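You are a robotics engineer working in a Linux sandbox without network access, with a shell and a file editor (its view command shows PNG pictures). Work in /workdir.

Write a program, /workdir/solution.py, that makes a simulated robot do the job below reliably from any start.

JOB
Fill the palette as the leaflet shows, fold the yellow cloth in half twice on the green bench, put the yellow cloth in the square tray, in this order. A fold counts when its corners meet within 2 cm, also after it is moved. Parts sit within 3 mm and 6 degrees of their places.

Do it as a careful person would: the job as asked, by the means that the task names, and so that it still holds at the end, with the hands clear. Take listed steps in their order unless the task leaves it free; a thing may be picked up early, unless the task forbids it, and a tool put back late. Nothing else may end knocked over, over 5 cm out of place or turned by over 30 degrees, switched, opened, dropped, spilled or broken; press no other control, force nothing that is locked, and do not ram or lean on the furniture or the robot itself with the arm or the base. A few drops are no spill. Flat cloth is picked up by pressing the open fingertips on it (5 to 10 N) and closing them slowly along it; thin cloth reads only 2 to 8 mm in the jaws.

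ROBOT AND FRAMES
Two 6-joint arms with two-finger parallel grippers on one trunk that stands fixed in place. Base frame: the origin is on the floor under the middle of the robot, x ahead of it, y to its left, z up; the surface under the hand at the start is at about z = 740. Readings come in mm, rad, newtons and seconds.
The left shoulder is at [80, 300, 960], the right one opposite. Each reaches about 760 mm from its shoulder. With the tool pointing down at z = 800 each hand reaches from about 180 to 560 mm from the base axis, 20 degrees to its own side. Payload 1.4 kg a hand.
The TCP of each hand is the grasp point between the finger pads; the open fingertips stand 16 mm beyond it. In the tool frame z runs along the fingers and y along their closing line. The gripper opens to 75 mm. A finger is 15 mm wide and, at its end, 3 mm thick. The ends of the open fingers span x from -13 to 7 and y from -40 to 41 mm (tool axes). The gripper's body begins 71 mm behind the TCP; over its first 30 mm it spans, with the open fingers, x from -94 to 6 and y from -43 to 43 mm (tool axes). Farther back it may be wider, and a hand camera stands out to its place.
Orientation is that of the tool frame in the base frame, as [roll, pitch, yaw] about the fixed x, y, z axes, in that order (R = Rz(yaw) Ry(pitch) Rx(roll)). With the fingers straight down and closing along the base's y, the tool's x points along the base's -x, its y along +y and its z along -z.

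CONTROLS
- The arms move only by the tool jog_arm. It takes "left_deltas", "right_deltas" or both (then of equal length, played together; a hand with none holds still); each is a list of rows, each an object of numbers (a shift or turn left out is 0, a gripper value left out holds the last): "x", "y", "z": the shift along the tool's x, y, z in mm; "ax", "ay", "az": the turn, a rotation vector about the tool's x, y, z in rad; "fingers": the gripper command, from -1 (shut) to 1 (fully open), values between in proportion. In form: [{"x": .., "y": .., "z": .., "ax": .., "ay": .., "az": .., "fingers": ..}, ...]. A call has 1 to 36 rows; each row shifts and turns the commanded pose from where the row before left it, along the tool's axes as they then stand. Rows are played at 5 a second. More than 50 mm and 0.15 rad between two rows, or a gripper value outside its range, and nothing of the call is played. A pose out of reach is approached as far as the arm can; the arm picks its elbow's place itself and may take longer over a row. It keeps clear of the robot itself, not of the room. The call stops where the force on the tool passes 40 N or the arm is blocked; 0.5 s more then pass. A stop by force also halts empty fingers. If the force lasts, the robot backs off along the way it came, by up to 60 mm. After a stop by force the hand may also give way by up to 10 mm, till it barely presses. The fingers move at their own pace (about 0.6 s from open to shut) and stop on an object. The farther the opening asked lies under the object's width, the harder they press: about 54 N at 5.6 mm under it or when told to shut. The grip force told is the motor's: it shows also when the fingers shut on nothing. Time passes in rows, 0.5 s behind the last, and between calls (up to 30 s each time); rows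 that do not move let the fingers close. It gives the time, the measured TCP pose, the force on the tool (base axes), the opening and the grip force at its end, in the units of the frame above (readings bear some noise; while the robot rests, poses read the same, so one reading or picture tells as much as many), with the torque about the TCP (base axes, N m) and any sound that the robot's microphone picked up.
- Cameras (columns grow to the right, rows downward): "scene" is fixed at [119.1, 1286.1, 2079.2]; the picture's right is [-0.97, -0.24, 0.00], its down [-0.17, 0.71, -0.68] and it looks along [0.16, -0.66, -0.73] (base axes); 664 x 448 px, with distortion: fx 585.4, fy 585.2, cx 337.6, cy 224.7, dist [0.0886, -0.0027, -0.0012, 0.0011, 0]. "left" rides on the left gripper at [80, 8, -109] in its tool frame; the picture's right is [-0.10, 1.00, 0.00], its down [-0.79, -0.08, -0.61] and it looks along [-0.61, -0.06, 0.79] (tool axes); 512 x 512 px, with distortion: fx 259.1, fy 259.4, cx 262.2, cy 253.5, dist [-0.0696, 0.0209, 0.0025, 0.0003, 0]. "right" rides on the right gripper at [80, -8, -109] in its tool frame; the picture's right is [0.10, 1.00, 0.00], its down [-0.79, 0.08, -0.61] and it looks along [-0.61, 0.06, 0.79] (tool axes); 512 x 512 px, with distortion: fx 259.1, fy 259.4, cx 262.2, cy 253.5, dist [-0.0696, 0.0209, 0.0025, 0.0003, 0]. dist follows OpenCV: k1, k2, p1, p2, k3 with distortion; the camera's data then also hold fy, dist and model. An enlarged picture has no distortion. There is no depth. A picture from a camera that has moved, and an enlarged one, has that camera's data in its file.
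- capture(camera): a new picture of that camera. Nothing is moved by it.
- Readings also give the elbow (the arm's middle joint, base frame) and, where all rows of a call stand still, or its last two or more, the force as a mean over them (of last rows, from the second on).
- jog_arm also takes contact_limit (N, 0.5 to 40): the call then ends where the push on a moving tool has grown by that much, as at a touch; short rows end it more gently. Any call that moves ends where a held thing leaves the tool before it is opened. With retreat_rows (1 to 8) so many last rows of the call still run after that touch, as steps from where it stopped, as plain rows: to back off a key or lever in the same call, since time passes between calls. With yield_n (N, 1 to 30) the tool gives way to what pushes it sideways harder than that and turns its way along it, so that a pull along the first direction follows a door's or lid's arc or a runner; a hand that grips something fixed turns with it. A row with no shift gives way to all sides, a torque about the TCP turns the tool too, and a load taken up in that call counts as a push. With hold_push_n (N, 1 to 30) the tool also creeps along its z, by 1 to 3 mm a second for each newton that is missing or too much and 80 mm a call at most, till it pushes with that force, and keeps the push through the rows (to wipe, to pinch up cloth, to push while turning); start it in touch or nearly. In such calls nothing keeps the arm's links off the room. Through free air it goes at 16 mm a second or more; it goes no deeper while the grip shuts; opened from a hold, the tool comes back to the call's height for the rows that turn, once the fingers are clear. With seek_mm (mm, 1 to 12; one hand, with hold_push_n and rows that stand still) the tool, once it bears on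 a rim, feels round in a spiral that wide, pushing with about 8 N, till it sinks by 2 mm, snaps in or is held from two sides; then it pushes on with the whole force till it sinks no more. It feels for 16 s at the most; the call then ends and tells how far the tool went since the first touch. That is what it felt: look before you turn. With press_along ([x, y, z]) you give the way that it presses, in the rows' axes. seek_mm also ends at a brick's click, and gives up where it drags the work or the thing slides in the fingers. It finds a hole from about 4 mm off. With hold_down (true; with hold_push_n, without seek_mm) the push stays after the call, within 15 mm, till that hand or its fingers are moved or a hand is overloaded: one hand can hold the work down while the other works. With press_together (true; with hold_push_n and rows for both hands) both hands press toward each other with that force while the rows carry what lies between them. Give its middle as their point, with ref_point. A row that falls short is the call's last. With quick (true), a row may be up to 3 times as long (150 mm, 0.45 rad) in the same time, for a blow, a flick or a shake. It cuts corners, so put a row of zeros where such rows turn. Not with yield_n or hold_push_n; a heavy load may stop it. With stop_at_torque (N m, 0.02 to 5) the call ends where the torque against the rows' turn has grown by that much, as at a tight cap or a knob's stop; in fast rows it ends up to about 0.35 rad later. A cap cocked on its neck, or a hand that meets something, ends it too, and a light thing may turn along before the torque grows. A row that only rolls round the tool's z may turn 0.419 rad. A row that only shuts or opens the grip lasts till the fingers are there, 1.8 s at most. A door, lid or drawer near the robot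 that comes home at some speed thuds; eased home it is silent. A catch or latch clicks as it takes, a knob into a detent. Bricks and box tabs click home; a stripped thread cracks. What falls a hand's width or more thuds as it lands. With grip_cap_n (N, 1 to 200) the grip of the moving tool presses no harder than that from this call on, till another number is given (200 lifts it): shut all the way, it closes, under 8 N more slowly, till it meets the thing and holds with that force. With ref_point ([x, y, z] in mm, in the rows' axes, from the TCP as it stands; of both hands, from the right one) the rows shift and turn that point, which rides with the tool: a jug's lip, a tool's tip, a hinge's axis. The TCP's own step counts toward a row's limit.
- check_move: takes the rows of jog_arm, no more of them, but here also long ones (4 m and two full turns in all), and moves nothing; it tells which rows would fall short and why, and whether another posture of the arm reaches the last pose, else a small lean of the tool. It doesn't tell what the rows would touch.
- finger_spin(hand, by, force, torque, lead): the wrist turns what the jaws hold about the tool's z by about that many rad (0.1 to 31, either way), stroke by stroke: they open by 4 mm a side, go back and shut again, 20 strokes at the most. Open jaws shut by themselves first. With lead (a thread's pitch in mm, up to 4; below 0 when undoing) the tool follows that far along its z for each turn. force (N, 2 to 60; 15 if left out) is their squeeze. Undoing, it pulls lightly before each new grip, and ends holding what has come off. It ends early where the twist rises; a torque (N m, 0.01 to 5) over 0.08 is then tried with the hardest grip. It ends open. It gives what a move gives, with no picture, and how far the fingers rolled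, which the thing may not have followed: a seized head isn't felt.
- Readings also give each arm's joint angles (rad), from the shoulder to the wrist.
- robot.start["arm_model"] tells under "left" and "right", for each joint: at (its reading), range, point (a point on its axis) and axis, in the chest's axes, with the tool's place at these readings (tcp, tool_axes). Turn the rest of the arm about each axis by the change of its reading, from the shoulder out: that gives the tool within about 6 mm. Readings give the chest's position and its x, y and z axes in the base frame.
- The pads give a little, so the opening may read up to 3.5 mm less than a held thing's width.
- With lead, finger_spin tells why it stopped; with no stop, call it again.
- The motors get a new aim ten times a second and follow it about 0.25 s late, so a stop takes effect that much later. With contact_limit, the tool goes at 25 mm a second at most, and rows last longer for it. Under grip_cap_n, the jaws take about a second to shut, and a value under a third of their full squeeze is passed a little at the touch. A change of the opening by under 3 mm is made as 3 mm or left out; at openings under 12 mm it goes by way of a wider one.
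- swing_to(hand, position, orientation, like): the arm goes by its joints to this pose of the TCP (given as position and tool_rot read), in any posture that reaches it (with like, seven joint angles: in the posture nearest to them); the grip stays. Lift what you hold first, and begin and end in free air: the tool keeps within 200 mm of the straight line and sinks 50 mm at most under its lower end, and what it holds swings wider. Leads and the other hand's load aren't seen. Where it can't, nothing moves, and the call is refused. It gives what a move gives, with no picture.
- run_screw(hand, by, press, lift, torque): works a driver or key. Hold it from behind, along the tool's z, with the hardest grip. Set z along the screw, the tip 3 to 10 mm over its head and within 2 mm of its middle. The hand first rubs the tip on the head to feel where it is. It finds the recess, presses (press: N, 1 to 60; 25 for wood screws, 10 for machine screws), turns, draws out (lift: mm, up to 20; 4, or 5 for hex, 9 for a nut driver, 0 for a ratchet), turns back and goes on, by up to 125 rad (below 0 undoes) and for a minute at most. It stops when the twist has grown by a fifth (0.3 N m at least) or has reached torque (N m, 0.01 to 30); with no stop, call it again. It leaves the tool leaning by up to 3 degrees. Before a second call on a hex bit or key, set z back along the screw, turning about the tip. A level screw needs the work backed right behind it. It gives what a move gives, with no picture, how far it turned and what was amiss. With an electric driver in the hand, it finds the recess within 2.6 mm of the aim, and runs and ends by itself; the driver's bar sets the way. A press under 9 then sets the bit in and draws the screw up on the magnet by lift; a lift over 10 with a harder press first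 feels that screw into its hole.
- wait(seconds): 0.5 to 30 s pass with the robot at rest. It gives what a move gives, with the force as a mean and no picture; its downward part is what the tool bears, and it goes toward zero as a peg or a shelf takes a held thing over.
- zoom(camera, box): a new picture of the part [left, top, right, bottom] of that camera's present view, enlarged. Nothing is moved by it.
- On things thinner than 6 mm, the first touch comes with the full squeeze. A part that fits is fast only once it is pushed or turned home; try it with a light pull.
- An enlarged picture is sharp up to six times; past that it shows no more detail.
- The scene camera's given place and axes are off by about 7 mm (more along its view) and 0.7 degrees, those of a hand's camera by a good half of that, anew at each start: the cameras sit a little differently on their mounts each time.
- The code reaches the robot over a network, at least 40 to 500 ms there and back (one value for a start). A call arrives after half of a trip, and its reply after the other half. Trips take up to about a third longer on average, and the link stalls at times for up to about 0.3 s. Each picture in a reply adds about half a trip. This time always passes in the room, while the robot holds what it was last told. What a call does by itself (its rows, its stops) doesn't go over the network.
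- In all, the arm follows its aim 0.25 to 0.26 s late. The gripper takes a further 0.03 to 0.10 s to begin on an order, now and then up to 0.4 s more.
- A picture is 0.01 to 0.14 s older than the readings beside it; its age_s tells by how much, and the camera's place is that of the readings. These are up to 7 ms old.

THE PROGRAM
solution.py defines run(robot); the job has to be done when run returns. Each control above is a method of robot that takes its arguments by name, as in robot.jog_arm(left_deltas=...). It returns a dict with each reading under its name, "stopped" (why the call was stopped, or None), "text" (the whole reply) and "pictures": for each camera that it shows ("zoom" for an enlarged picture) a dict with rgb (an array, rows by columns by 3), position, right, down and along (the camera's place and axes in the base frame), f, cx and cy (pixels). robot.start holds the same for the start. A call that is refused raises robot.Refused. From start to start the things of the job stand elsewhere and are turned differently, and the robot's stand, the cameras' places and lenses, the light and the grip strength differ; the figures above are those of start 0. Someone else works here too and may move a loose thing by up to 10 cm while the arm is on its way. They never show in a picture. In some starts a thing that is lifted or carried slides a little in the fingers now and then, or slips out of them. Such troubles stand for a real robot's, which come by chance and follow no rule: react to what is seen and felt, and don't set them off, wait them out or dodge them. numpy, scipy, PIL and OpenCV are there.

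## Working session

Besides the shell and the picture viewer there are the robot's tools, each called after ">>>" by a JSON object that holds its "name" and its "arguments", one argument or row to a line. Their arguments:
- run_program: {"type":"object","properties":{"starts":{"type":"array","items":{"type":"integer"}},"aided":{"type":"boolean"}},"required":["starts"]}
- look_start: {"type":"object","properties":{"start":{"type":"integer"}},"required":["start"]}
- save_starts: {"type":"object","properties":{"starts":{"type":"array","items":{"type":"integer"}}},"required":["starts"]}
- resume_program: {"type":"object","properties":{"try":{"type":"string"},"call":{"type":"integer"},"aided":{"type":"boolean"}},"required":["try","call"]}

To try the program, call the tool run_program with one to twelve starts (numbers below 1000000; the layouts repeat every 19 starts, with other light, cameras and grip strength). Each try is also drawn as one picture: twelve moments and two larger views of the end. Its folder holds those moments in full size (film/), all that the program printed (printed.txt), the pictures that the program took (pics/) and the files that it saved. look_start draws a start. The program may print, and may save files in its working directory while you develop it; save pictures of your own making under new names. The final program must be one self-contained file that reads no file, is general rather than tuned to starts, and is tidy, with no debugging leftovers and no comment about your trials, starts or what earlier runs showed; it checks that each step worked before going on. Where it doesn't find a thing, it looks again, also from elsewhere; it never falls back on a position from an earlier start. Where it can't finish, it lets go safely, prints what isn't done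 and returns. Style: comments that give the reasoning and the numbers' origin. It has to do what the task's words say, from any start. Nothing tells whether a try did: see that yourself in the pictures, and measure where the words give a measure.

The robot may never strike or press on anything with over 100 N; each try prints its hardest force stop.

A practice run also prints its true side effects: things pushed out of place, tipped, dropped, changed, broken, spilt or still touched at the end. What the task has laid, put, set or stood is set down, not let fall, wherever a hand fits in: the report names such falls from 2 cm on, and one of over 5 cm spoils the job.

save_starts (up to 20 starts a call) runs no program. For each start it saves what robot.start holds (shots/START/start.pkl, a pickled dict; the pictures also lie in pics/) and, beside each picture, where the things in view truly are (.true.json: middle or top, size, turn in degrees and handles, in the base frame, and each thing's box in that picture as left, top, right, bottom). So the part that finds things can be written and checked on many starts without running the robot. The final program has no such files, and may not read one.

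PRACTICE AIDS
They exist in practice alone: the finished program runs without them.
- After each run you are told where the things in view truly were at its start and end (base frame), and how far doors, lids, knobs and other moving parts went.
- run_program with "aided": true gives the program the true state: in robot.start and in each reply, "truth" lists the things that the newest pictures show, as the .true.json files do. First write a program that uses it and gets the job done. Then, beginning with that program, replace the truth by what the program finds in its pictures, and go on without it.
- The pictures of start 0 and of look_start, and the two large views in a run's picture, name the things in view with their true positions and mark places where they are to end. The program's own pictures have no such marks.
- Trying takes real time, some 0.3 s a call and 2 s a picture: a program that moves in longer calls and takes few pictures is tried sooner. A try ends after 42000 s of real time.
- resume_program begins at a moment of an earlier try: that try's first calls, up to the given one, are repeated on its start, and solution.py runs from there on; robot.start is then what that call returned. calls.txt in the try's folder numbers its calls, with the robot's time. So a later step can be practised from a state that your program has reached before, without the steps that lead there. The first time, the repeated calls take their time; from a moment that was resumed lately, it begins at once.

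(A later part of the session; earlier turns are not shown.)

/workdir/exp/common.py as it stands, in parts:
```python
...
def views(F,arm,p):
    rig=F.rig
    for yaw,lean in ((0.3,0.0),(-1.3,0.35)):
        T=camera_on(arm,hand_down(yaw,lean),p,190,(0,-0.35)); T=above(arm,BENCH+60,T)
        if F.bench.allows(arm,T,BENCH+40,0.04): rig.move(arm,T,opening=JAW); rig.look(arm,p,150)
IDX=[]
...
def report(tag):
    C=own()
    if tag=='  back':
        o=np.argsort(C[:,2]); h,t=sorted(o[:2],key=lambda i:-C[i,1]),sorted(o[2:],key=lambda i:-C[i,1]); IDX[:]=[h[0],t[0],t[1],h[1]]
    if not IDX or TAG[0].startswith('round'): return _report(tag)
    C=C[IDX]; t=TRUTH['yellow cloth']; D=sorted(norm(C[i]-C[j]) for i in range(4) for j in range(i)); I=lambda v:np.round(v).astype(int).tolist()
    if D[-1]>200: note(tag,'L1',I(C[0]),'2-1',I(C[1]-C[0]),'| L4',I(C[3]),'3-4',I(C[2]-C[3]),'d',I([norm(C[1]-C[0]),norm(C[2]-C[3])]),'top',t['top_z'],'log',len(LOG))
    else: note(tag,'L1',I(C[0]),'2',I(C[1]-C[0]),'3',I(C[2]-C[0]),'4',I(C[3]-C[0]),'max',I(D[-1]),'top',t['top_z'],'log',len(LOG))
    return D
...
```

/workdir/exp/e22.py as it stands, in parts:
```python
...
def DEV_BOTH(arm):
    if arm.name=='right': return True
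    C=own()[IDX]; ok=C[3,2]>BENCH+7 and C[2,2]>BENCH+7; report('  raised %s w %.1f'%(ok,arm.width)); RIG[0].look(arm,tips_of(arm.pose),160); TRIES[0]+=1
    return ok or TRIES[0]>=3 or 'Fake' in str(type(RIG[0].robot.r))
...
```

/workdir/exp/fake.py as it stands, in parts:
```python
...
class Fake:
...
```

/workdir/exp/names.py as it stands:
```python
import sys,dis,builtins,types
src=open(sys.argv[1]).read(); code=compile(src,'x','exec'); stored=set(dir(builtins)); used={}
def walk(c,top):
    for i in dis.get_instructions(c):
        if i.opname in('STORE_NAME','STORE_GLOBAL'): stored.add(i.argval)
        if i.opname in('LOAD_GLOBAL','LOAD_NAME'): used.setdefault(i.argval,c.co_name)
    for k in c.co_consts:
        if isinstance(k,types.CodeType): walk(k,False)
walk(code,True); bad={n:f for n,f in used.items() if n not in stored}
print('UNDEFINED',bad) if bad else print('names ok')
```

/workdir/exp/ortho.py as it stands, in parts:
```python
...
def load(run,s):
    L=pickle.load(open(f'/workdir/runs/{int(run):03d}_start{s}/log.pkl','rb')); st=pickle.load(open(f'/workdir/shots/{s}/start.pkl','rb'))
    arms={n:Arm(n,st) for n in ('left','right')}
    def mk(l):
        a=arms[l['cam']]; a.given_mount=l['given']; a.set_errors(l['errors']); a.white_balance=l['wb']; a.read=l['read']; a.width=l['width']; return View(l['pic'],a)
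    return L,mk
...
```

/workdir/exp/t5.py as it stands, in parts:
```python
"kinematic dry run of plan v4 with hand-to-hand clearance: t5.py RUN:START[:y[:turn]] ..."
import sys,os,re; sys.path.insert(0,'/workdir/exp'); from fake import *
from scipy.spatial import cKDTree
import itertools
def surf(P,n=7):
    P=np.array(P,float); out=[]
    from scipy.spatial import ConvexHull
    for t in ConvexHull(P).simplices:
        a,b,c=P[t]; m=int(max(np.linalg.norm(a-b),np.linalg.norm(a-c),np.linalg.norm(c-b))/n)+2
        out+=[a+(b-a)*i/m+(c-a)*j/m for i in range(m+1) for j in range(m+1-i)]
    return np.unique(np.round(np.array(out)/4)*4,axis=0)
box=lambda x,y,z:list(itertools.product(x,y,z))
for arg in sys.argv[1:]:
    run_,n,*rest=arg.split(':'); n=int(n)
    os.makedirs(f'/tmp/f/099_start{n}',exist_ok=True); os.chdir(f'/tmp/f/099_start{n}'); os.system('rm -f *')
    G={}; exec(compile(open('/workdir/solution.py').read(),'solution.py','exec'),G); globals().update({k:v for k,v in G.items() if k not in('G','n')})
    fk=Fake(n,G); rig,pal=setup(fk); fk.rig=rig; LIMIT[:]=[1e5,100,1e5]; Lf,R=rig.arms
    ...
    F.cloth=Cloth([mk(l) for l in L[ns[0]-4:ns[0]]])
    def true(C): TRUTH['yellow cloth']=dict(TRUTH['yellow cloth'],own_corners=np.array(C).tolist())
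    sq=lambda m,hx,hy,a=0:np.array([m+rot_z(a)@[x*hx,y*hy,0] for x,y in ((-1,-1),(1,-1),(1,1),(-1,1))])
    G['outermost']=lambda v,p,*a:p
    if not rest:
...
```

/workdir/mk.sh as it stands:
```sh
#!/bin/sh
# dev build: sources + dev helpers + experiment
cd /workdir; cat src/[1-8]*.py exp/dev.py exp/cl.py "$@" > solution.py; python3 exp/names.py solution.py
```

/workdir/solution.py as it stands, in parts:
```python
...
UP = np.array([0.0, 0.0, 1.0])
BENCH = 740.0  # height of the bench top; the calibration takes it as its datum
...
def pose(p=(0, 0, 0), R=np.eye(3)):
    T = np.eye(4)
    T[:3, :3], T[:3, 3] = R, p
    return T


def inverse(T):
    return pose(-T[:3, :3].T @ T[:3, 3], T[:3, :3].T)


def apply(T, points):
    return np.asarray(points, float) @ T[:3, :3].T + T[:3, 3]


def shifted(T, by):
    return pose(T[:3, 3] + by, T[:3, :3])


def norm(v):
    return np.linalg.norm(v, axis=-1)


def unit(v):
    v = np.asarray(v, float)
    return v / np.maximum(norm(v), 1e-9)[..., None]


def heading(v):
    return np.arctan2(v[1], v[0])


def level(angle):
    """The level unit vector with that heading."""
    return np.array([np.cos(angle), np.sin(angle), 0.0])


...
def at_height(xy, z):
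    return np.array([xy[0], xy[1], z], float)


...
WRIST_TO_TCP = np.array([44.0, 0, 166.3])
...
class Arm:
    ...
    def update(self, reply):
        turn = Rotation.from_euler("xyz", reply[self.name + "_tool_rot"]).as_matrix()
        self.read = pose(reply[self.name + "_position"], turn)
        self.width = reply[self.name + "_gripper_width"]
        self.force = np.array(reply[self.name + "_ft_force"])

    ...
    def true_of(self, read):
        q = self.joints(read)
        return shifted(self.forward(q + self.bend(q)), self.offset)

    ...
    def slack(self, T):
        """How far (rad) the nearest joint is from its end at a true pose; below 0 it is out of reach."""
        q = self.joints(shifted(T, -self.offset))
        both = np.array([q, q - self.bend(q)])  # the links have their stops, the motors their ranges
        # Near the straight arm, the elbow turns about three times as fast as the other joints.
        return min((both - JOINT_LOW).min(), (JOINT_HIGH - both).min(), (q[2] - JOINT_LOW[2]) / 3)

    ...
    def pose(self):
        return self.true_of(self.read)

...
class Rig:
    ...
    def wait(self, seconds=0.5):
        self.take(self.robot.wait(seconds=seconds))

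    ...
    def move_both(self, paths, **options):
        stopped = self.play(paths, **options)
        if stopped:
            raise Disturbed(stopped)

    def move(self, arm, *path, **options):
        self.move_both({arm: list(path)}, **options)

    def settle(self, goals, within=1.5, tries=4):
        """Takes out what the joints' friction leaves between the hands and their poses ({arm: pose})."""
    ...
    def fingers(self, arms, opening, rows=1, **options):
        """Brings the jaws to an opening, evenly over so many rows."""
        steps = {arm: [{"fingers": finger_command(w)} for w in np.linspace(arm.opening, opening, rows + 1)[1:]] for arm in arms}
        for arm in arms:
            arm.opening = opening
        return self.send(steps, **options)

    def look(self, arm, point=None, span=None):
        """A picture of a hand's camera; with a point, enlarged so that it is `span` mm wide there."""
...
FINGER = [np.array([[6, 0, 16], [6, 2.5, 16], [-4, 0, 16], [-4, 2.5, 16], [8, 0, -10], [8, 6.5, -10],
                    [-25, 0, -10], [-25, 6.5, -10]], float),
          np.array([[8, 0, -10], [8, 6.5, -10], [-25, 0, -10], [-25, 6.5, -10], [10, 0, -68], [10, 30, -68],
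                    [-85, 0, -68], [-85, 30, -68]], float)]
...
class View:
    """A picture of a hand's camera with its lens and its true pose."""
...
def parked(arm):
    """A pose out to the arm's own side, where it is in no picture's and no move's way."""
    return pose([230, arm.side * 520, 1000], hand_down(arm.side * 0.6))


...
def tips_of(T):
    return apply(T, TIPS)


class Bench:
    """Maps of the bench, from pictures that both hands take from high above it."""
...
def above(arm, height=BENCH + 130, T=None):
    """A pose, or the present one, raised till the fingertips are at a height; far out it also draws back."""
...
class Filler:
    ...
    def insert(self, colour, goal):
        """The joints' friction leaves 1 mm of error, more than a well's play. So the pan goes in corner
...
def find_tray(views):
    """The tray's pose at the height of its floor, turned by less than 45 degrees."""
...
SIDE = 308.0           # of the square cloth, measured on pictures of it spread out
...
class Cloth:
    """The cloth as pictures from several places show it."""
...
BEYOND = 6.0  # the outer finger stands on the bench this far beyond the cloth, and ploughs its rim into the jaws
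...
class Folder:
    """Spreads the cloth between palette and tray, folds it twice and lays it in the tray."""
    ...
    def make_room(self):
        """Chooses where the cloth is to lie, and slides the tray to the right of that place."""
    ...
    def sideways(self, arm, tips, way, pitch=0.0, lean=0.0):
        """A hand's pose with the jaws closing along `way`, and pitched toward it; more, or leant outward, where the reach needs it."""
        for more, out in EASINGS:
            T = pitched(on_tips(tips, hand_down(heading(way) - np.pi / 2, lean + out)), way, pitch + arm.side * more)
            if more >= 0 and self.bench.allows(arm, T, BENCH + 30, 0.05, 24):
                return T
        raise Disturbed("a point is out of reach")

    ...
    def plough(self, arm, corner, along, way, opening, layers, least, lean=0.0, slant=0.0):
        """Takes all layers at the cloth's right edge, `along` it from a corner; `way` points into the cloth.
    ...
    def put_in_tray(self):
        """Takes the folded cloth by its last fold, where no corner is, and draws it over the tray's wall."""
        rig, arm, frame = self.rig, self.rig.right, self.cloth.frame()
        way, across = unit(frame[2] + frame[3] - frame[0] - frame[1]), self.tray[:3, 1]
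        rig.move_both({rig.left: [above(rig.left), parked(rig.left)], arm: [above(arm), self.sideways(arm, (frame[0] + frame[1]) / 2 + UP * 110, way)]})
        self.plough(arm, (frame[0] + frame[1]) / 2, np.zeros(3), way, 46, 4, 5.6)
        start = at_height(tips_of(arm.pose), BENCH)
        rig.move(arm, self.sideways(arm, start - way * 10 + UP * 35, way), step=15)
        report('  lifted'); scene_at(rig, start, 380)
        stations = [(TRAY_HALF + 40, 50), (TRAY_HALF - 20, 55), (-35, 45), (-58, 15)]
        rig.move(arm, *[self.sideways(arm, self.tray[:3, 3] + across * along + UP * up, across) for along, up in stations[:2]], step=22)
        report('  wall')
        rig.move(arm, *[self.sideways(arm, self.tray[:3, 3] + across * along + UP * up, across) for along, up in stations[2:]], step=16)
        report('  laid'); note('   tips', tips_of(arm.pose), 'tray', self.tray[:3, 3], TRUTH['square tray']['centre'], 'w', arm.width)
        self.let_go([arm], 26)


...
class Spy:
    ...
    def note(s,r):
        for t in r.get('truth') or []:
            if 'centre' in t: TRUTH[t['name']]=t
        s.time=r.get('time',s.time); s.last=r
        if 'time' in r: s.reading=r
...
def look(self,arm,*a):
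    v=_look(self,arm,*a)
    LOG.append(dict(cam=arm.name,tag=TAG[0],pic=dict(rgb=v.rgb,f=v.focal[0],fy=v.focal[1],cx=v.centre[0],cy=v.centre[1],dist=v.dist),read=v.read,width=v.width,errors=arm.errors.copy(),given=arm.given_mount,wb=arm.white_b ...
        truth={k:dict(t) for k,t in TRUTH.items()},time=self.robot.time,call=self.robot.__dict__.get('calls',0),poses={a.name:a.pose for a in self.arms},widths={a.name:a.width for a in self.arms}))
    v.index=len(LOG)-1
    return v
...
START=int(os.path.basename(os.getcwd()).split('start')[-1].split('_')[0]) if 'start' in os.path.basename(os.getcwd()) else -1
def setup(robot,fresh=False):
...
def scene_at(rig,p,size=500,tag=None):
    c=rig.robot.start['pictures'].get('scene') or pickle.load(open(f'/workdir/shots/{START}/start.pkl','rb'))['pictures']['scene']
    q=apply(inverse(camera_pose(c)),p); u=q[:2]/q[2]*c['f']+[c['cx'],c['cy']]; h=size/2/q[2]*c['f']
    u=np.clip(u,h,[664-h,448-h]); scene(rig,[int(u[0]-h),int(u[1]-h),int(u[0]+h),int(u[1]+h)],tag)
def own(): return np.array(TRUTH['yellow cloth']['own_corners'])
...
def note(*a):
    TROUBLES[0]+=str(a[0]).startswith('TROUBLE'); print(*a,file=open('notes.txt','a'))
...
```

View /workdir/v/a.png

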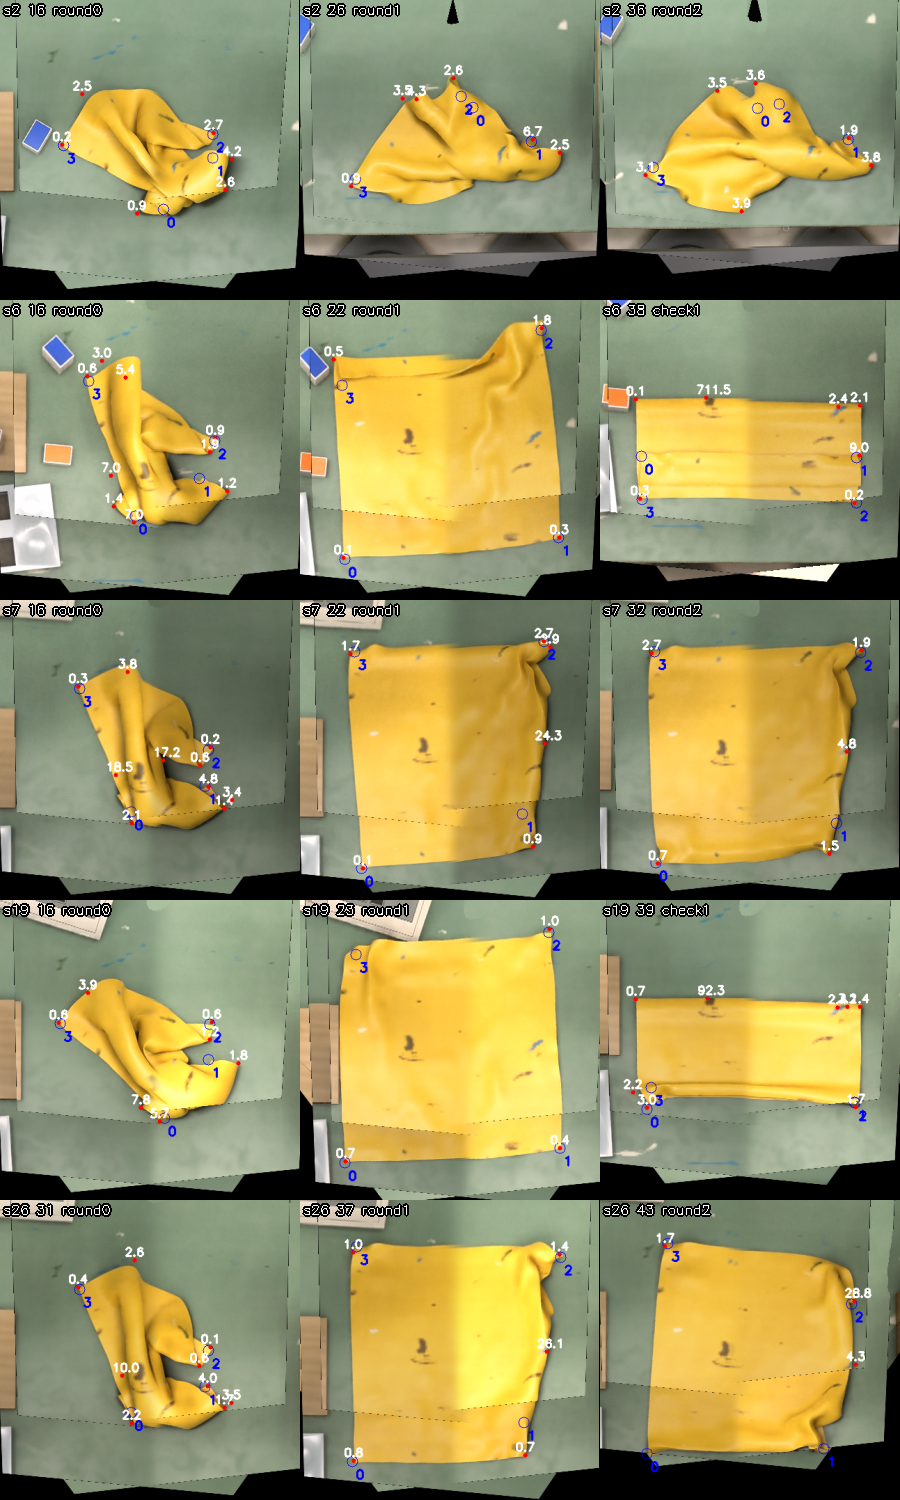

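```bash
cd /workdir
cat exp/fake.py; sed -n '150,162p' runs/036_start25/calls.txt | cut -c1-200; cat src/30_calib.py | grep -n -A22 'def hand_is_clear'; cat src/20_view.py | sed -n '1,110p'
```

```text
"kinematic stand-in for the robot, with a drawn flat cloth; catches crashes and reach problems offline"
import sys,os,pickle,numpy as np,cv2
from scipy.spatial.transform import Rotation
class Refused(Exception): pass
class Fake:
    Refused=Refused
    def __init__(s,n,G):
        s.G=G; s.start=pickle.load(open(f'/workdir/shots/{n}/start.pkl','rb')); s.t=0; s.T={}; s.w={}; s.mount={}; s.poly=None; s.shut=2.0; s.rig=None
        for a in ('left','right'):
            s.T[a]=G['pose'](s.start[a+'_position'],Rotation.from_euler('xyz',s.start[a+'_tool_rot']).as_matrix()); s.w[a]=75.
            s.mount[a]=G['inverse'](s.T[a])@G['camera_pose'](s.start['pictures'][a])
    def reply(s):
        r=dict(time=s.t,stopped=None,text='',pictures={})
        for a in s.T:
            r[a+'_position']=s.T[a][:3,3].round(1).tolist(); r[a+'_tool_rot']=Rotation.from_matrix(s.T[a][:3,:3]).as_euler('xyz').tolist(); r[a+'_gripper_width']=s.w[a]; r[a+'_ft_force']=[0,0,0]
        return r
    def wait(s,seconds): s.t+=seconds; return s.reply()
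    def jog_arm(s,left_deltas=None,right_deltas=None,**k):
        G=s.G
        if left_deltas and right_deltas: assert len(left_deltas)==len(right_deltas)
        for i in range(len(left_deltas or right_deltas)):
            if i and getattr(s,'watch',None): s.watch()
            for a,r in [(a,rows[i]) for a,rows in (('left',left_deltas),('right',right_deltas)) if rows]:
                p=[r.get(c,0) for c in 'xyz']; v=[r.get('a'+c,0) for c in 'xyz']; q=3 if k.get('quick') else 1; assert np.linalg.norm(p)<=50*q and np.linalg.norm(v)<=.15*q
                s.T[a]=s.T[a]@G['pose'](p,G['rot'](v))
                if 'fingers' in r: s.w[a]=max(s.shut,(r['fingers']+1)/2*75)
        s.t+=0.2*len(left_deltas or right_deltas)+.9; return s.reply()
    def capture(s,camera):
        G=s.G; p=dict(s.start['pictures'][camera]); 
        if camera!='scene':
            C=s.T[camera]@s.mount[camera]; p.update(position=C[:3,3],right=C[:3,0],down=C[:3,1],along=C[:3,2])
            arm=getattr(s.rig,camera); img=np.zeros((512,512,3),'u1'); img[:]=np.array([130,150,125])/arm.white_balance
            if s.poly is not None:
                P=np.vstack([np.linspace(a,b,30) for a,b in zip(s.poly,np.roll(s.poly,-1,0))]); loc=G['apply'](G['inverse'](arm.true_of(s.T[camera])@arm.mount),P)
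                cv2.fillPoly(img,[arm.lens.pixels(loc).clip(-3000,3000).round().astype('i4')],[int(x) for x in (np.array([220,180,40])/arm.white_balance).clip(0,255)])
            p['rgb']=img
        s.t+=.3; return dict(pictures={camera:p},stopped=None,text='')
    def zoom(s,camera,box):
        p=s.capture(camera)['pictures'][camera]; return dict(pictures={'zoom':p},stopped=None,text='')
150 196.2 s jog_arm
151 197.3 s wait
152 198.3 s wait
153 198.4 s zoom
154 198.6 s zoom
155 200.0 s jog_arm
156 201.1 s wait
157 201.2 s zoom
158 201.3 s zoom
159 205.1 s jog_arm
160 206.3 s jog_arm
161 207.4 s wait
162 208.5 s wait
106:def hand_is_clear(arm, T, floor, margin=0.08, opening=JAW):
107-    """Whether the arm reaches T with all of the hand above `floor` and clear of the robot's chest plate."""
108-    hand = hand_points(opening)
109-    x, _, z = apply(T, hand).T
110-    # The plate reaches to x = 130. Below z = 850 the robot keeps its hands, as it reads them, beyond x = 159.
111-    if z.min() < floor or np.any((z < 1100) & (x < 140)) or arm.slack(T) < margin:
112-        return False
113-    return not np.any((z < 862) & (apply(arm.read_of(T), hand)[:, 0] < 162))
114-
115-
116-def camera_on(arm, R, target, distance, ray=(0.0, -0.42)):
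117-    """The TCP pose, turned as R, whose camera has `target` at that distance along a ray (x, y at depth 1)."""
118-    return pose(target - R @ apply(arm.mount, unit([*ray, 1]) * distance), R)
119-
120-
121-def calibration_poses(arm, palette, count):
122-    """Poses that see all the palette and, together, tell most about the arm's errors."""
123-    rng = np.random.default_rng(0)
124-    errors, candidates = arm.errors, []
125-    toward_palette = heading(palette[:3, 3] - arm.base)
126-    for _ in range(4000):
127-        R = hand_down(toward_palette + rng.uniform(-1.7, 1.7), rng.uniform(0, 0.9), rng.uniform(-np.pi, np.pi))
128-        T = camera_on(arm, R, palette[:3, 3], rng.uniform(220, 400), (rng.uniform(-0.5, 0.5), rng.uniform(-0.6, -0.35)))


# ------------------------------------------------------------------ pictures

# A finger as two convex parts (tool axes, y from its pad outward), and the outline of the hand's
# body as its camera sees it; both measured on pictures of one hand taken by the other.
FINGER = [np.array([[6, 0, 16], [6, 2.5, 16], [-4, 0, 16], [-4, 2.5, 16], [8, 0, -10], [8, 6.5, -10],
                    [-25, 0, -10], [-25, 6.5, -10]], float),
          np.array([[8, 0, -10], [8, 6.5, -10], [-25, 0, -10], [-25, 6.5, -10], [10, 0, -68], [10, 30, -68],
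                    [-85, 0, -68], [-85, 30, -68]], float)]
BODY_OUTLINE = np.array([[x, y, z] for x in (6, -85) for y in (-58, 58) for z in (-72, -115)], float)


class View:
    """A picture of a hand's camera with its lens and its true pose."""

    def __init__(self, picture, arm):
        self.rgb = picture["rgb"]
        self.focal = np.array([picture["f"], picture.get("fy", picture["f"])], float)
        self.centre = np.array([picture["cx"], picture["cy"]], float)
        self.dist = np.array(picture.get("dist", np.zeros(5)), float)
        self.arm, self.read, self.width = arm, arm.read, arm.width
        self.colour = self.rgb * arm.white_balance

    @property
    def pose(self):
        return self.arm.true_of(self.read) @ self.arm.mount

    def pixels(self, local):
        """Pixels of points that are given in the camera's frame."""
        depth = np.maximum(local[..., 2], 1.0)
        x, y = local[..., 0] / depth, local[..., 1] / depth
        k1, k2, p1, p2, k3 = self.dist
        r = np.minimum(x * x + y * y, 4.0)
        gain = 1 + r * (k1 + r * (k2 + r * k3))
        bent = [x * gain + 2 * p1 * x * y + p2 * (r + 2 * x * x), y * gain + p1 * (r + 2 * y * y) + 2 * p2 * x * y]
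        return np.stack(bent, -1) * self.focal + self.centre

    def project(self, points):
        return self.pixels(apply(inverse(self.pose), points))

    def local_rays(self, pixels):
        K = np.array([[self.focal[0], 0, self.centre[0]], [0, self.focal[1], self.centre[1]], [0, 0, 1]])
        flat = cv2.undistortPointsIter(np.array(pixels, float).reshape(-1, 1, 2), K, self.dist, None, None,
                                       (cv2.TERM_CRITERIA_COUNT, 12, 0)).reshape(-1, 2)
        return np.column_stack([flat, np.ones(len(flat))]).reshape(np.shape(pixels)[:-1] + (3,))

    def on_plane(self, pixels, z):
        T = self.pose
        rays = self.local_rays(pixels) @ T[:3, :3].T
        return T[:3, 3] + rays * (z - T[2, 3]) / np.minimum(rays[..., 2:], -0.05)

    def inside(self, pixels, margin=2):
        return np.all((pixels > margin) & (pixels < np.array(self.rgb.shape[1::-1]) - 1 - margin), axis=-1)

    def silhouette(self, local, margin):
        """Mask of the convex hull of points in the camera's frame, grown by `margin` pixels."""
        mask = np.zeros(self.rgb.shape[:2], np.uint8)
        hull = cv2.convexHull(np.clip(self.pixels(local), -5000, 5000).round().astype(np.int32))
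        cv2.fillConvexPoly(mask, hull, 1)
        cv2.polylines(mask, [hull], True, 1, max(1, int(round(2 * margin))))
        return mask > 0

    def clear_of_hand(self, margin=1.5):
        """Mask of the pixels that the camera's own hand doesn't hide; the margin is in mm."""
        to_camera = inverse(self.arm.mount)
        parts = [BODY_OUTLINE] + [(part + [0, self.width / 2, 0]) * [1, side, 1] for part in FINGER for side in (-1, 1)]
        return ~np.any([self.silhouette(apply(to_camera, part), margin * self.focal[0] / 140) for part in parts], axis=0)

    def from_above(self, image, grid, z):
        """An image of this view as it lies on a level plane; 0 where the view doesn't reach."""
        pixels = self.project(grid.points(z)).astype(np.float32)
        return cv2.remap(image.astype(np.float32), pixels[..., 0], pixels[..., 1], cv2.INTER_LINEAR)


class Grid:
    """A map of the bench: columns run along the base's x, rows along its y."""

    def __init__(self, low, high, cell):
        self.low, self.cell = np.array(low[:2], float), cell
        self.shape = tuple(np.ceil((np.array(high[:2]) - self.low) / cell).astype(int)[::-1] + 1)

    def points(self, z):
        rows, columns = np.indices(self.shape)
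        return np.dstack([self.low[0] + columns * self.cell, self.low[1] + rows * self.cell, np.full(self.shape, z)])

    def place(self, cells):
        """Base x, y of (column, row)."""
        return self.low + np.asarray(cells, float) * self.cell

    def cells(self, points):
        return (np.asarray(points, float)[..., :2] - self.low) / self.cell

    def sample(self, image, points):
        return sample(image, self.cells(points))


def sample(image, pixels):
    return ndimage.map_coordinates(np.asarray(image, np.float32), [pixels[..., 1], pixels[..., 0]], order=1, mode="nearest")


def blur(image, sigma):
    return cv2.GaussianBlur(np.asarray(image, np.float32), (0, 0), sigma)


def rectangle_edges(middle, half, z, spacing):
    """Points along a level rectangle's sides, clear of its corners, and their outward normals."""
    points, normals = [], []
    for axis in (0, 1):
        for sign in (-1, 1):
```

```bash
cd /workdir; cat > exp/res.py <<'E'
def restore(rig,pal,run,upto):
    "a Folder as it stood in an earlier run, from its logged pictures; upto = index behind the last see_cloth"
    import re
    L=pickle.load(open(f'/workdir/runs/{run}_start{START}/log.pkl','rb'))
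    def mk(l):
        a=getattr(rig,l['cam']); r,w=a.read,a.width; a.read=l['read']; a.width=l['width']; v=View(l['pic'],a); a.read,a.width=r,w; return v
    room=[l for l in L if l['tag']=='room']; room=[l for l in room if l['pic']['dist'].any()]
    TRUTH.update(L[upto-1]['truth']); F=Folder(rig,pal); global survey; sv=survey
    B=Bench([mk(l) for l in room[-6:]],pal); survey=lambda *a:B; F.make_room(); survey=sv
    F.tray_home=find_tray([mk(l) for l in room[:6]])
    F.cloth=Cloth([mk(l) for l in L[upto-4:upto]])
    txt=open(f'/workdir/runs/{run}_start{START}/notes.txt').read(); m=re.findall(r'FOLD1 L1 (\[.*?\]) 2-1 (\[.*?\]) \| L4 (\[.*?\]) 3-4 (\[.*?\])',txt)[0]
    a,b,c,d=[np.array(eval(x),float) for x in m]; C=own(); IDX[:]=[int(norm(C-p).argmin()) for p in (a,a+b,c+d,c)]
    return F
E
cat > exp/e23.py <<'E'
def shots(F,p,size=260,arms=None):
    rig=F.rig
    for a in arms or [rig.left]: rig.look(a,p,size*0.6)
    scene_at(rig,p,size)
def fold_again(self):
    rig, frame = self.rig, self.cloth.frame()
    left, right = rig.arms
    way = unit(frame[2] + frame[3] - frame[0] - frame[1])
    far = np.cross(way, UP)
    rig.move_both({left: [above(left), self.sideways(left, frame[0] + way * 110 + far * 30 + UP * 110, way, 0.3)],
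                   right: [above(right), self.sideways(right, frame[1] - far*22 + UP * 110, way, 0, -0.3)]}, opening=40)
    self.plough(right, frame[1], -far * 22, way, DEV_BITE, 2, 1.5, -0.3)
    start = at_height(tips_of(right.pose), BENCH); report('  pinched')
    lifted = lambda h, s, n: self.sideways(right, start + way*s - far*n + UP*h, way, DEV_RP, DEV_RL)
    rig.move(right, above(right, BENCH+25, right.pose), lifted(40, 10, 0), step=15)
    rig.move(left, self.sideways(left, frame[0] + far*25 + way*10 + UP*60, way, 0, DEV_LL))
    for st in DEV_LIFTS:
        rig.move(right, lifted(*st), step=15); report('  lift %s'%(st,)); shots(self, frame[0]+far*45+UP*15)
    C=own()[IDX]; corner=(C[2]+C[3])/2; ramp=unit(tips_of(right.pose)-corner); site=corner+ramp*DEV_ALONG
    turn=np.clip(heading(ramp),-0.1,0.35); across=level(turn+np.pi/2)
    T=self.sideways(left, at_height(site, max(BENCH+DEV_FLOOR, site[2]-DEV_DEEP))+across*2, across, 0, DEV_LL)
    note('   site',site,'ramp',ramp,'tips',tips_of(T))
    rig.move(left, shifted(T, -T[:3,2]*35), opening=DEV_OPEN); rig.settle({left: shifted(T, -T[:3,2]*35)},2,2)
    rig.move(left, T, step=10); report('  astride'); rig.look(left, site, 120)
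    rig.fingers([left], 0, 5); report('  gripped w %.1f'%left.width); note('   held',apply(inverse(left.pose),own()[IDX][2:]).round().tolist()); rig.look(left, site, 120)
    starts={left: at_height(tips_of(left.pose),BENCH), right: start}
    lower=at_height((C[0]+C[1])/2,BENCH); apart=norm(site-tips_of(right.pose))
    flap={left: max(site[2]-tips_of(left.pose)[2],8), right: DEV_BITE-BEYOND}
    ends={left: lower+far*DEV_ALONG-way*flap[left], right: lower+far*(DEV_ALONG+apart-3)-way*flap[right]}
    starts[left]=at_height(frame[0]+far*((ends[left]-frame[3])@far)+way*flap[left],BENCH); starts[right]=starts[left]+ends[right]-ends[left]
    def over(short,up,k):
        poses={}
        for arm in rig.arms:
            share=1-short/(SIDE-2*flap[left]); turns=np.array(DEV_TURNS[arm.name]); turns=turns[0]+k*(turns[1]-turns[0])
            poses[arm]=self.sideways(arm, starts[arm]+share*(ends[arm]-starts[arm])+UP*up, way, *turns)
        return poses
    def go(*stations,step=22): rig.move_both({arm:[over(*s)[arm] for s in stations] for arm in rig.arms},step=step)
    go((238,62,0.3),step=15); report('  up'); note('   held',apply(inverse(left.pose),own()[IDX][2:]).round().tolist()); shots(self,tips_of(left.pose))
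    C=own()[IDX]
    if min(C[2:,2])<BENCH+30 and not FAKE: return None
    go((190,100,0.6),(135,115,0.8),(85,108,1),(50,85,1),(30,58,1)); report('  close'); shots(self,lower)
    C=own()[IDX]; by=at_height((C[0]+C[1])/2,BENCH)-lower+way*DEV_MORE; lower=lower+by
    for arm in rig.arms: ends[arm]=ends[arm]+by
    go((10,34,1),(0,DEV_H2,1),step=12); rig.settle(over(0,DEV_H2,1),2.5,1)
    report('  over'); note('   tips', [tips_of(arm.pose) for arm in rig.arms],'flap',flap[left]); shots(self,lower)
    rig.fingers([right], 24, 2)
    rig.move(right, shifted(right.pose, UP * 8 - right.pose[:3, 2] * 40), step=12)
    rig.fingers([left], DEV_W2, 2); report('  open'); rig.look(left,lower,150)
    rig.move(left, shifted(left.pose, way * 35 + UP * 15), step=10)
    report('  free')
    rig.move_both({arm: [above(arm, BENCH + 100, shifted(arm.pose, way * arm.side * 30))] for arm in starts})
    return lower
Folder.fold_again=fold_again
DEV_PINCH2=pinch; DEV_BOTH=lambda arm:True
DEV_BITE=32; DEV_RP=-0.8; DEV_RL=-0.3; DEV_LL=0.4; DEV_LIFTS=[(55,20,5),(75,30,10),(92,35,12)]
DEV_ALONG=30; DEV_FLOOR=7; DEV_DEEP=16; DEV_OPEN=34; DEV_H2=16; DEV_W2=16; DEV_MORE=2
DEV_TURNS=dict(left=[(0,0.4),(0.8,0.1)],right=[(-0.8,-0.3),(-0.45,0.05)])
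def main(rig,pal):
    global FAKE; FAKE='Fake' in str(type(rig.robot.r))
    LIMIT[:]=[520,3,time.time()-T0+1500]; F=restore(rig,pal,'036',38); L,R=rig.arms; t0=time.time()
    TAG[0]='fold2'; rig.wait(); low=F.fold_again()
    if low is None: print('not both'); return
    TAG[0]='stack'; rig.move(R,above(R),parked(R)); views(F,L,low); print('fold2',np.round(report('FOLD2')),round(time.time()-t0))
E
cat > exp/t6.py <<'E'
"kinematic dry run of a resumed experiment with hand-to-hand clearance: t6.py START"
import sys,os,re; sys.path.insert(0,'/workdir/exp'); from fake import *
src=open('/workdir/exp/t5.py').read(); exec(src[src.index('from scipy.spatial import cKD'):src.index('for arg in')])
n=int(sys.argv[1]); os.makedirs(f'/tmp/f/099_start{n}',exist_ok=True); os.chdir(f'/tmp/f/099_start{n}'); os.system('rm -f *')
G={}; exec(compile(open('/workdir/solution.py').read(),'solution.py','exec'),G); globals().update({k:v for k,v in G.items() if k not in('G','n')})
fk=Fake(n,G); rig,pal=setup(fk); fk.rig=rig
BODY=np.vstack([surf(box((-94,10),(-43,43),(-68,-101))),surf(box((-95,10),(-52,52),(-101,-170))),surf(box((10,100),(-30,30),(-92,-135))),surf(box((-95,5),(-45,45),(-170,-280)))]); FP=np.vstack([surf(f) for f in FINGER])
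worst={}
def watch():
    P=[apply(a.true_of(fk.T[a.name]),np.vstack([BODY]+[(FP+[0,fk.w[a.name]/2,0])*[1,s,1] for s in (-1,1)])) for a in rig.arms]
    w=norm(apply(fk.T['left'],-WRIST_TO_TCP)-apply(fk.T['right'],-WRIST_TO_TCP))
    d=cKDTree(P[0]).query(P[1],distance_upper_bound=99)[0].min() if w<400 else 99
    if d<int(os.environ.get('SHOW',0)):
        dd,ii=cKDTree(P[0]).query(P[1]); j=dd.argmin(); print('     ',rig.robot.calls,round(d),[(tips_of(a.true_of(fk.T[a.name])).round(),apply(inverse(a.true_of(fk.T[a.name])),p).round()) for a,p in zip(rig.arms,(P[0][ii[j]],P[1][j]))])
    for k,v in (('gap',d),('wrist',w),('x',min(p[p[:,2]<850,0].min(initial=999) for p in P))):
        if v<worst.get(k,1e9): worst[k]=round(min(v,999))
fk.watch=watch; fk.shut=4
G['outermost']=lambda v,p,*a:p; G['scene_at']=lambda *a:None
rp=G['report']
def report2(tag):
    print('%-22s'%tag,worst,[tips_of(a.pose).round().tolist() for a in rig.arms],[round(a.slack(a.pose),2) for a in rig.arms]); worst.clear()
    if 'lift (' in tag:
        C=own(); C[IDX[2:]]+=[7,3,1]; TRUTH['yellow cloth']['own_corners']=C.tolist()
    return rp(tag)
G['report']=report2
try: main(rig,pal)
except Exception as e: print(repr(e),[(x.name,x.lineno) for x in traceback.extract_tb(e.__traceback__)])
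E
./mk.sh exp/common.py exp/res.py exp/e23.py; SHOW=12 python3 exp/t6.py 25
```

```text
UNDEFINED {'DEV_FLAP': 'fold_once', 'DEV_H': 'fold_once', 'DEV_PAT': 'fold_once', 'DEV_NEARER': 'fold_once', 'DEV_ORDER': 'fold_again', 'DEV_SLANT': 'fold_again', 'DEV_SHORT': 'fold_again'}
  pinched              {'wrist': 217, 'x': 313, 'gap': 42} [[320.0, -37.0, 850.0], [417.0, -117.0, 755.0]] [np.float64(0.38), np.float64(0.23)]
      13 1 [(array([ 318., -137.,  800.]), array([-80., -48., -68.])), (array([ 414., -102.,  787.]), array([  96.,   32., -104.]))]
  lift (55, 20, 5)     {'gap': 1, 'wrist': 250, 'x': 288} [[318.0, -137.0, 800.0], [411.0, -97.0, 795.0]] [np.float64(0.21), np.float64(0.27)]
      16 1 [(array([ 318., -137.,  800.]), array([-76., -44., -60.])), (array([409., -92., 805.]), array([ 88.,   8., -92.]))]
  lift (75, 30, 10)    {'gap': 1, 'wrist': 237, 'x': 288} [[318.0, -137.0, 800.0], [406.0, -87.0, 815.0]] [np.float64(0.21), np.float64(0.28)]
      19 0 [(array([ 318., -137.,  800.]), array([-96., -32., -68.])), (array([405., -85., 823.]), array([ 68.,   8., -92.]))]
  lift (92, 35, 12)    {'gap': 0, 'wrist': 227, 'x': 288} [[318.0, -137.0, 800.0], [404.0, -82.0, 832.0]] [np.float64(0.21), np.float64(0.28)]
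      22 1 [(array([ 320., -132.,  794.]), array([ -96.,  -24., -104.])), (array([404., -82., 832.]), array([ 76.,  32., -92.]))]
      22 1 [(array([ 322., -127.,  789.]), array([ -96.,  -40., -116.])), (array([404., -82., 832.]), array([  76.,   32., -100.]))]
      23 0 [(array([ 327., -121.,  775.]), array([ -84.,  -52., -116.])), (array([404., -82., 832.]), array([ 72.,  16., -92.]))]
      23 1 [(array([ 330., -120.,  767.]), array([ -84.,  -52., -152.])), (array([404., -82., 832.]), array([  88.,   32., -108.]))]
      23 1 [(array([ 333., -119.,  759.]), array([ -88.,  -52., -132.])), (array([404., -82., 832.]), array([ 68.,  16., -92.]))]
  astride              {'gap': 0, 'wrist': 208, 'x': 186} [[337.0, -118.0, 751.0], [404.0, -82.0, 832.0]] [np.float64(0.2), np.float64(0.28)]
      26 1 [(array([ 337., -118.,  751.]), array([ -88.,  -52., -140.])), (array([404., -82., 832.]), array([ 68.,  16., -92.]))]
      26 1 [(array([ 337., -118.,  751.]), array([ -88.,  -52., -140.])), (array([404., -82., 832.]), array([ 68.,  16., -92.]))]
      26 1 [(array([ 337., -118.,  751.]), array([ -88.,  -52., -140.])), (array([404., -82., 832.]), array([ 68.,  16., -92.]))]
      26 1 [(array([ 337., -118.,  751.]), array([ -88.,  -52., -140.])), (array([404., -82., 832.]), array([ 68.,  16., -92.]))]
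  gripped w 4.0        {'gap': 1, 'wrist': 206, 'x': 186} [[337.0, -118.0, 751.0], [404.0, -82.0, 832.0]] [np.float64(0.2), np.float64(0.28)]
      29 1 [(array([ 333., -113.,  761.]), array([ -60.,  -52., -152.])), (array([407., -86., 826.]), array([100.,  32., -92.]))]
  up                   {'gap': 1, 'wrist': 212, 'x': 189} [[319.0, -93.0, 802.0], [417.0, -100.0, 802.0]] [np.float64(0.4), np.float64(0.32)]
  close                {'gap': 38, 'wrist': 251, 'x': 295} [[314.0, 117.0, 798.0], [412.0, 110.0, 798.0]] [np.float64(0.62), np.float64(0.23)]
  over                 {'gap': 43, 'wrist': 257, 'x': 197} [[313.0, 150.0, 756.0], [411.0, 142.0, 756.0]] [np.float64(0.62), np.float64(0.19)]
  open                 {'gap': 43, 'wrist': 258, 'x': 197} [[313.0, 150.0, 756.0], [409.0, 125.0, 800.0]] [np.float64(0.62), np.float64(0.21)]
  free                 {'gap': 61, 'wrist': 290, 'x': 196} [[313.0, 185.0, 771.0], [409.0, 125.0, 800.0]] [np.float64(0.65), np.float64(0.21)]
FOLD2                  {'wrist': 327, 'x': 199, 'gap': 99} [[286.0, 157.0, 800.0], [229.0, -519.0, 984.0]] [np.float64(0.61), np.float64(0.1)]
fold2 [  5.   8. 295. 296. 296. 297.] 3
```

```bash
cd /workdir; ls; wc -l src/*.py exp/common.py exp/e22.py exp/e23.py exp/res.py exp/dev.py exp/cl.py; cat mk.sh
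```

```text
__pycache__
cal
exp
mk.sh
pics
runs
shots
solution.py
src
src_028
src_029
src_033
src_034
src_035
start0
v
   355 src/10_base.py
   163 src/20_view.py
   246 src/30_calib.py
   219 src/35_bench.py
   225 src/40_pans.py
   317 src/45_fill.py
    49 src/50_tray.py
   188 src/60_clothsee.py
   449 src/70_fold.py
    48 exp/common.py
    56 exp/e22.py
    63 exp/e23.py
    14 exp/res.py
    79 exp/dev.py
    28 exp/cl.py
  2499 total
#!/bin/sh
# dev build: sources + dev helpers + experiment
cd /workdir; cat src/[1-8]*.py exp/dev.py exp/cl.py "$@" > solution.py; python3 exp/names.py solution.py
```

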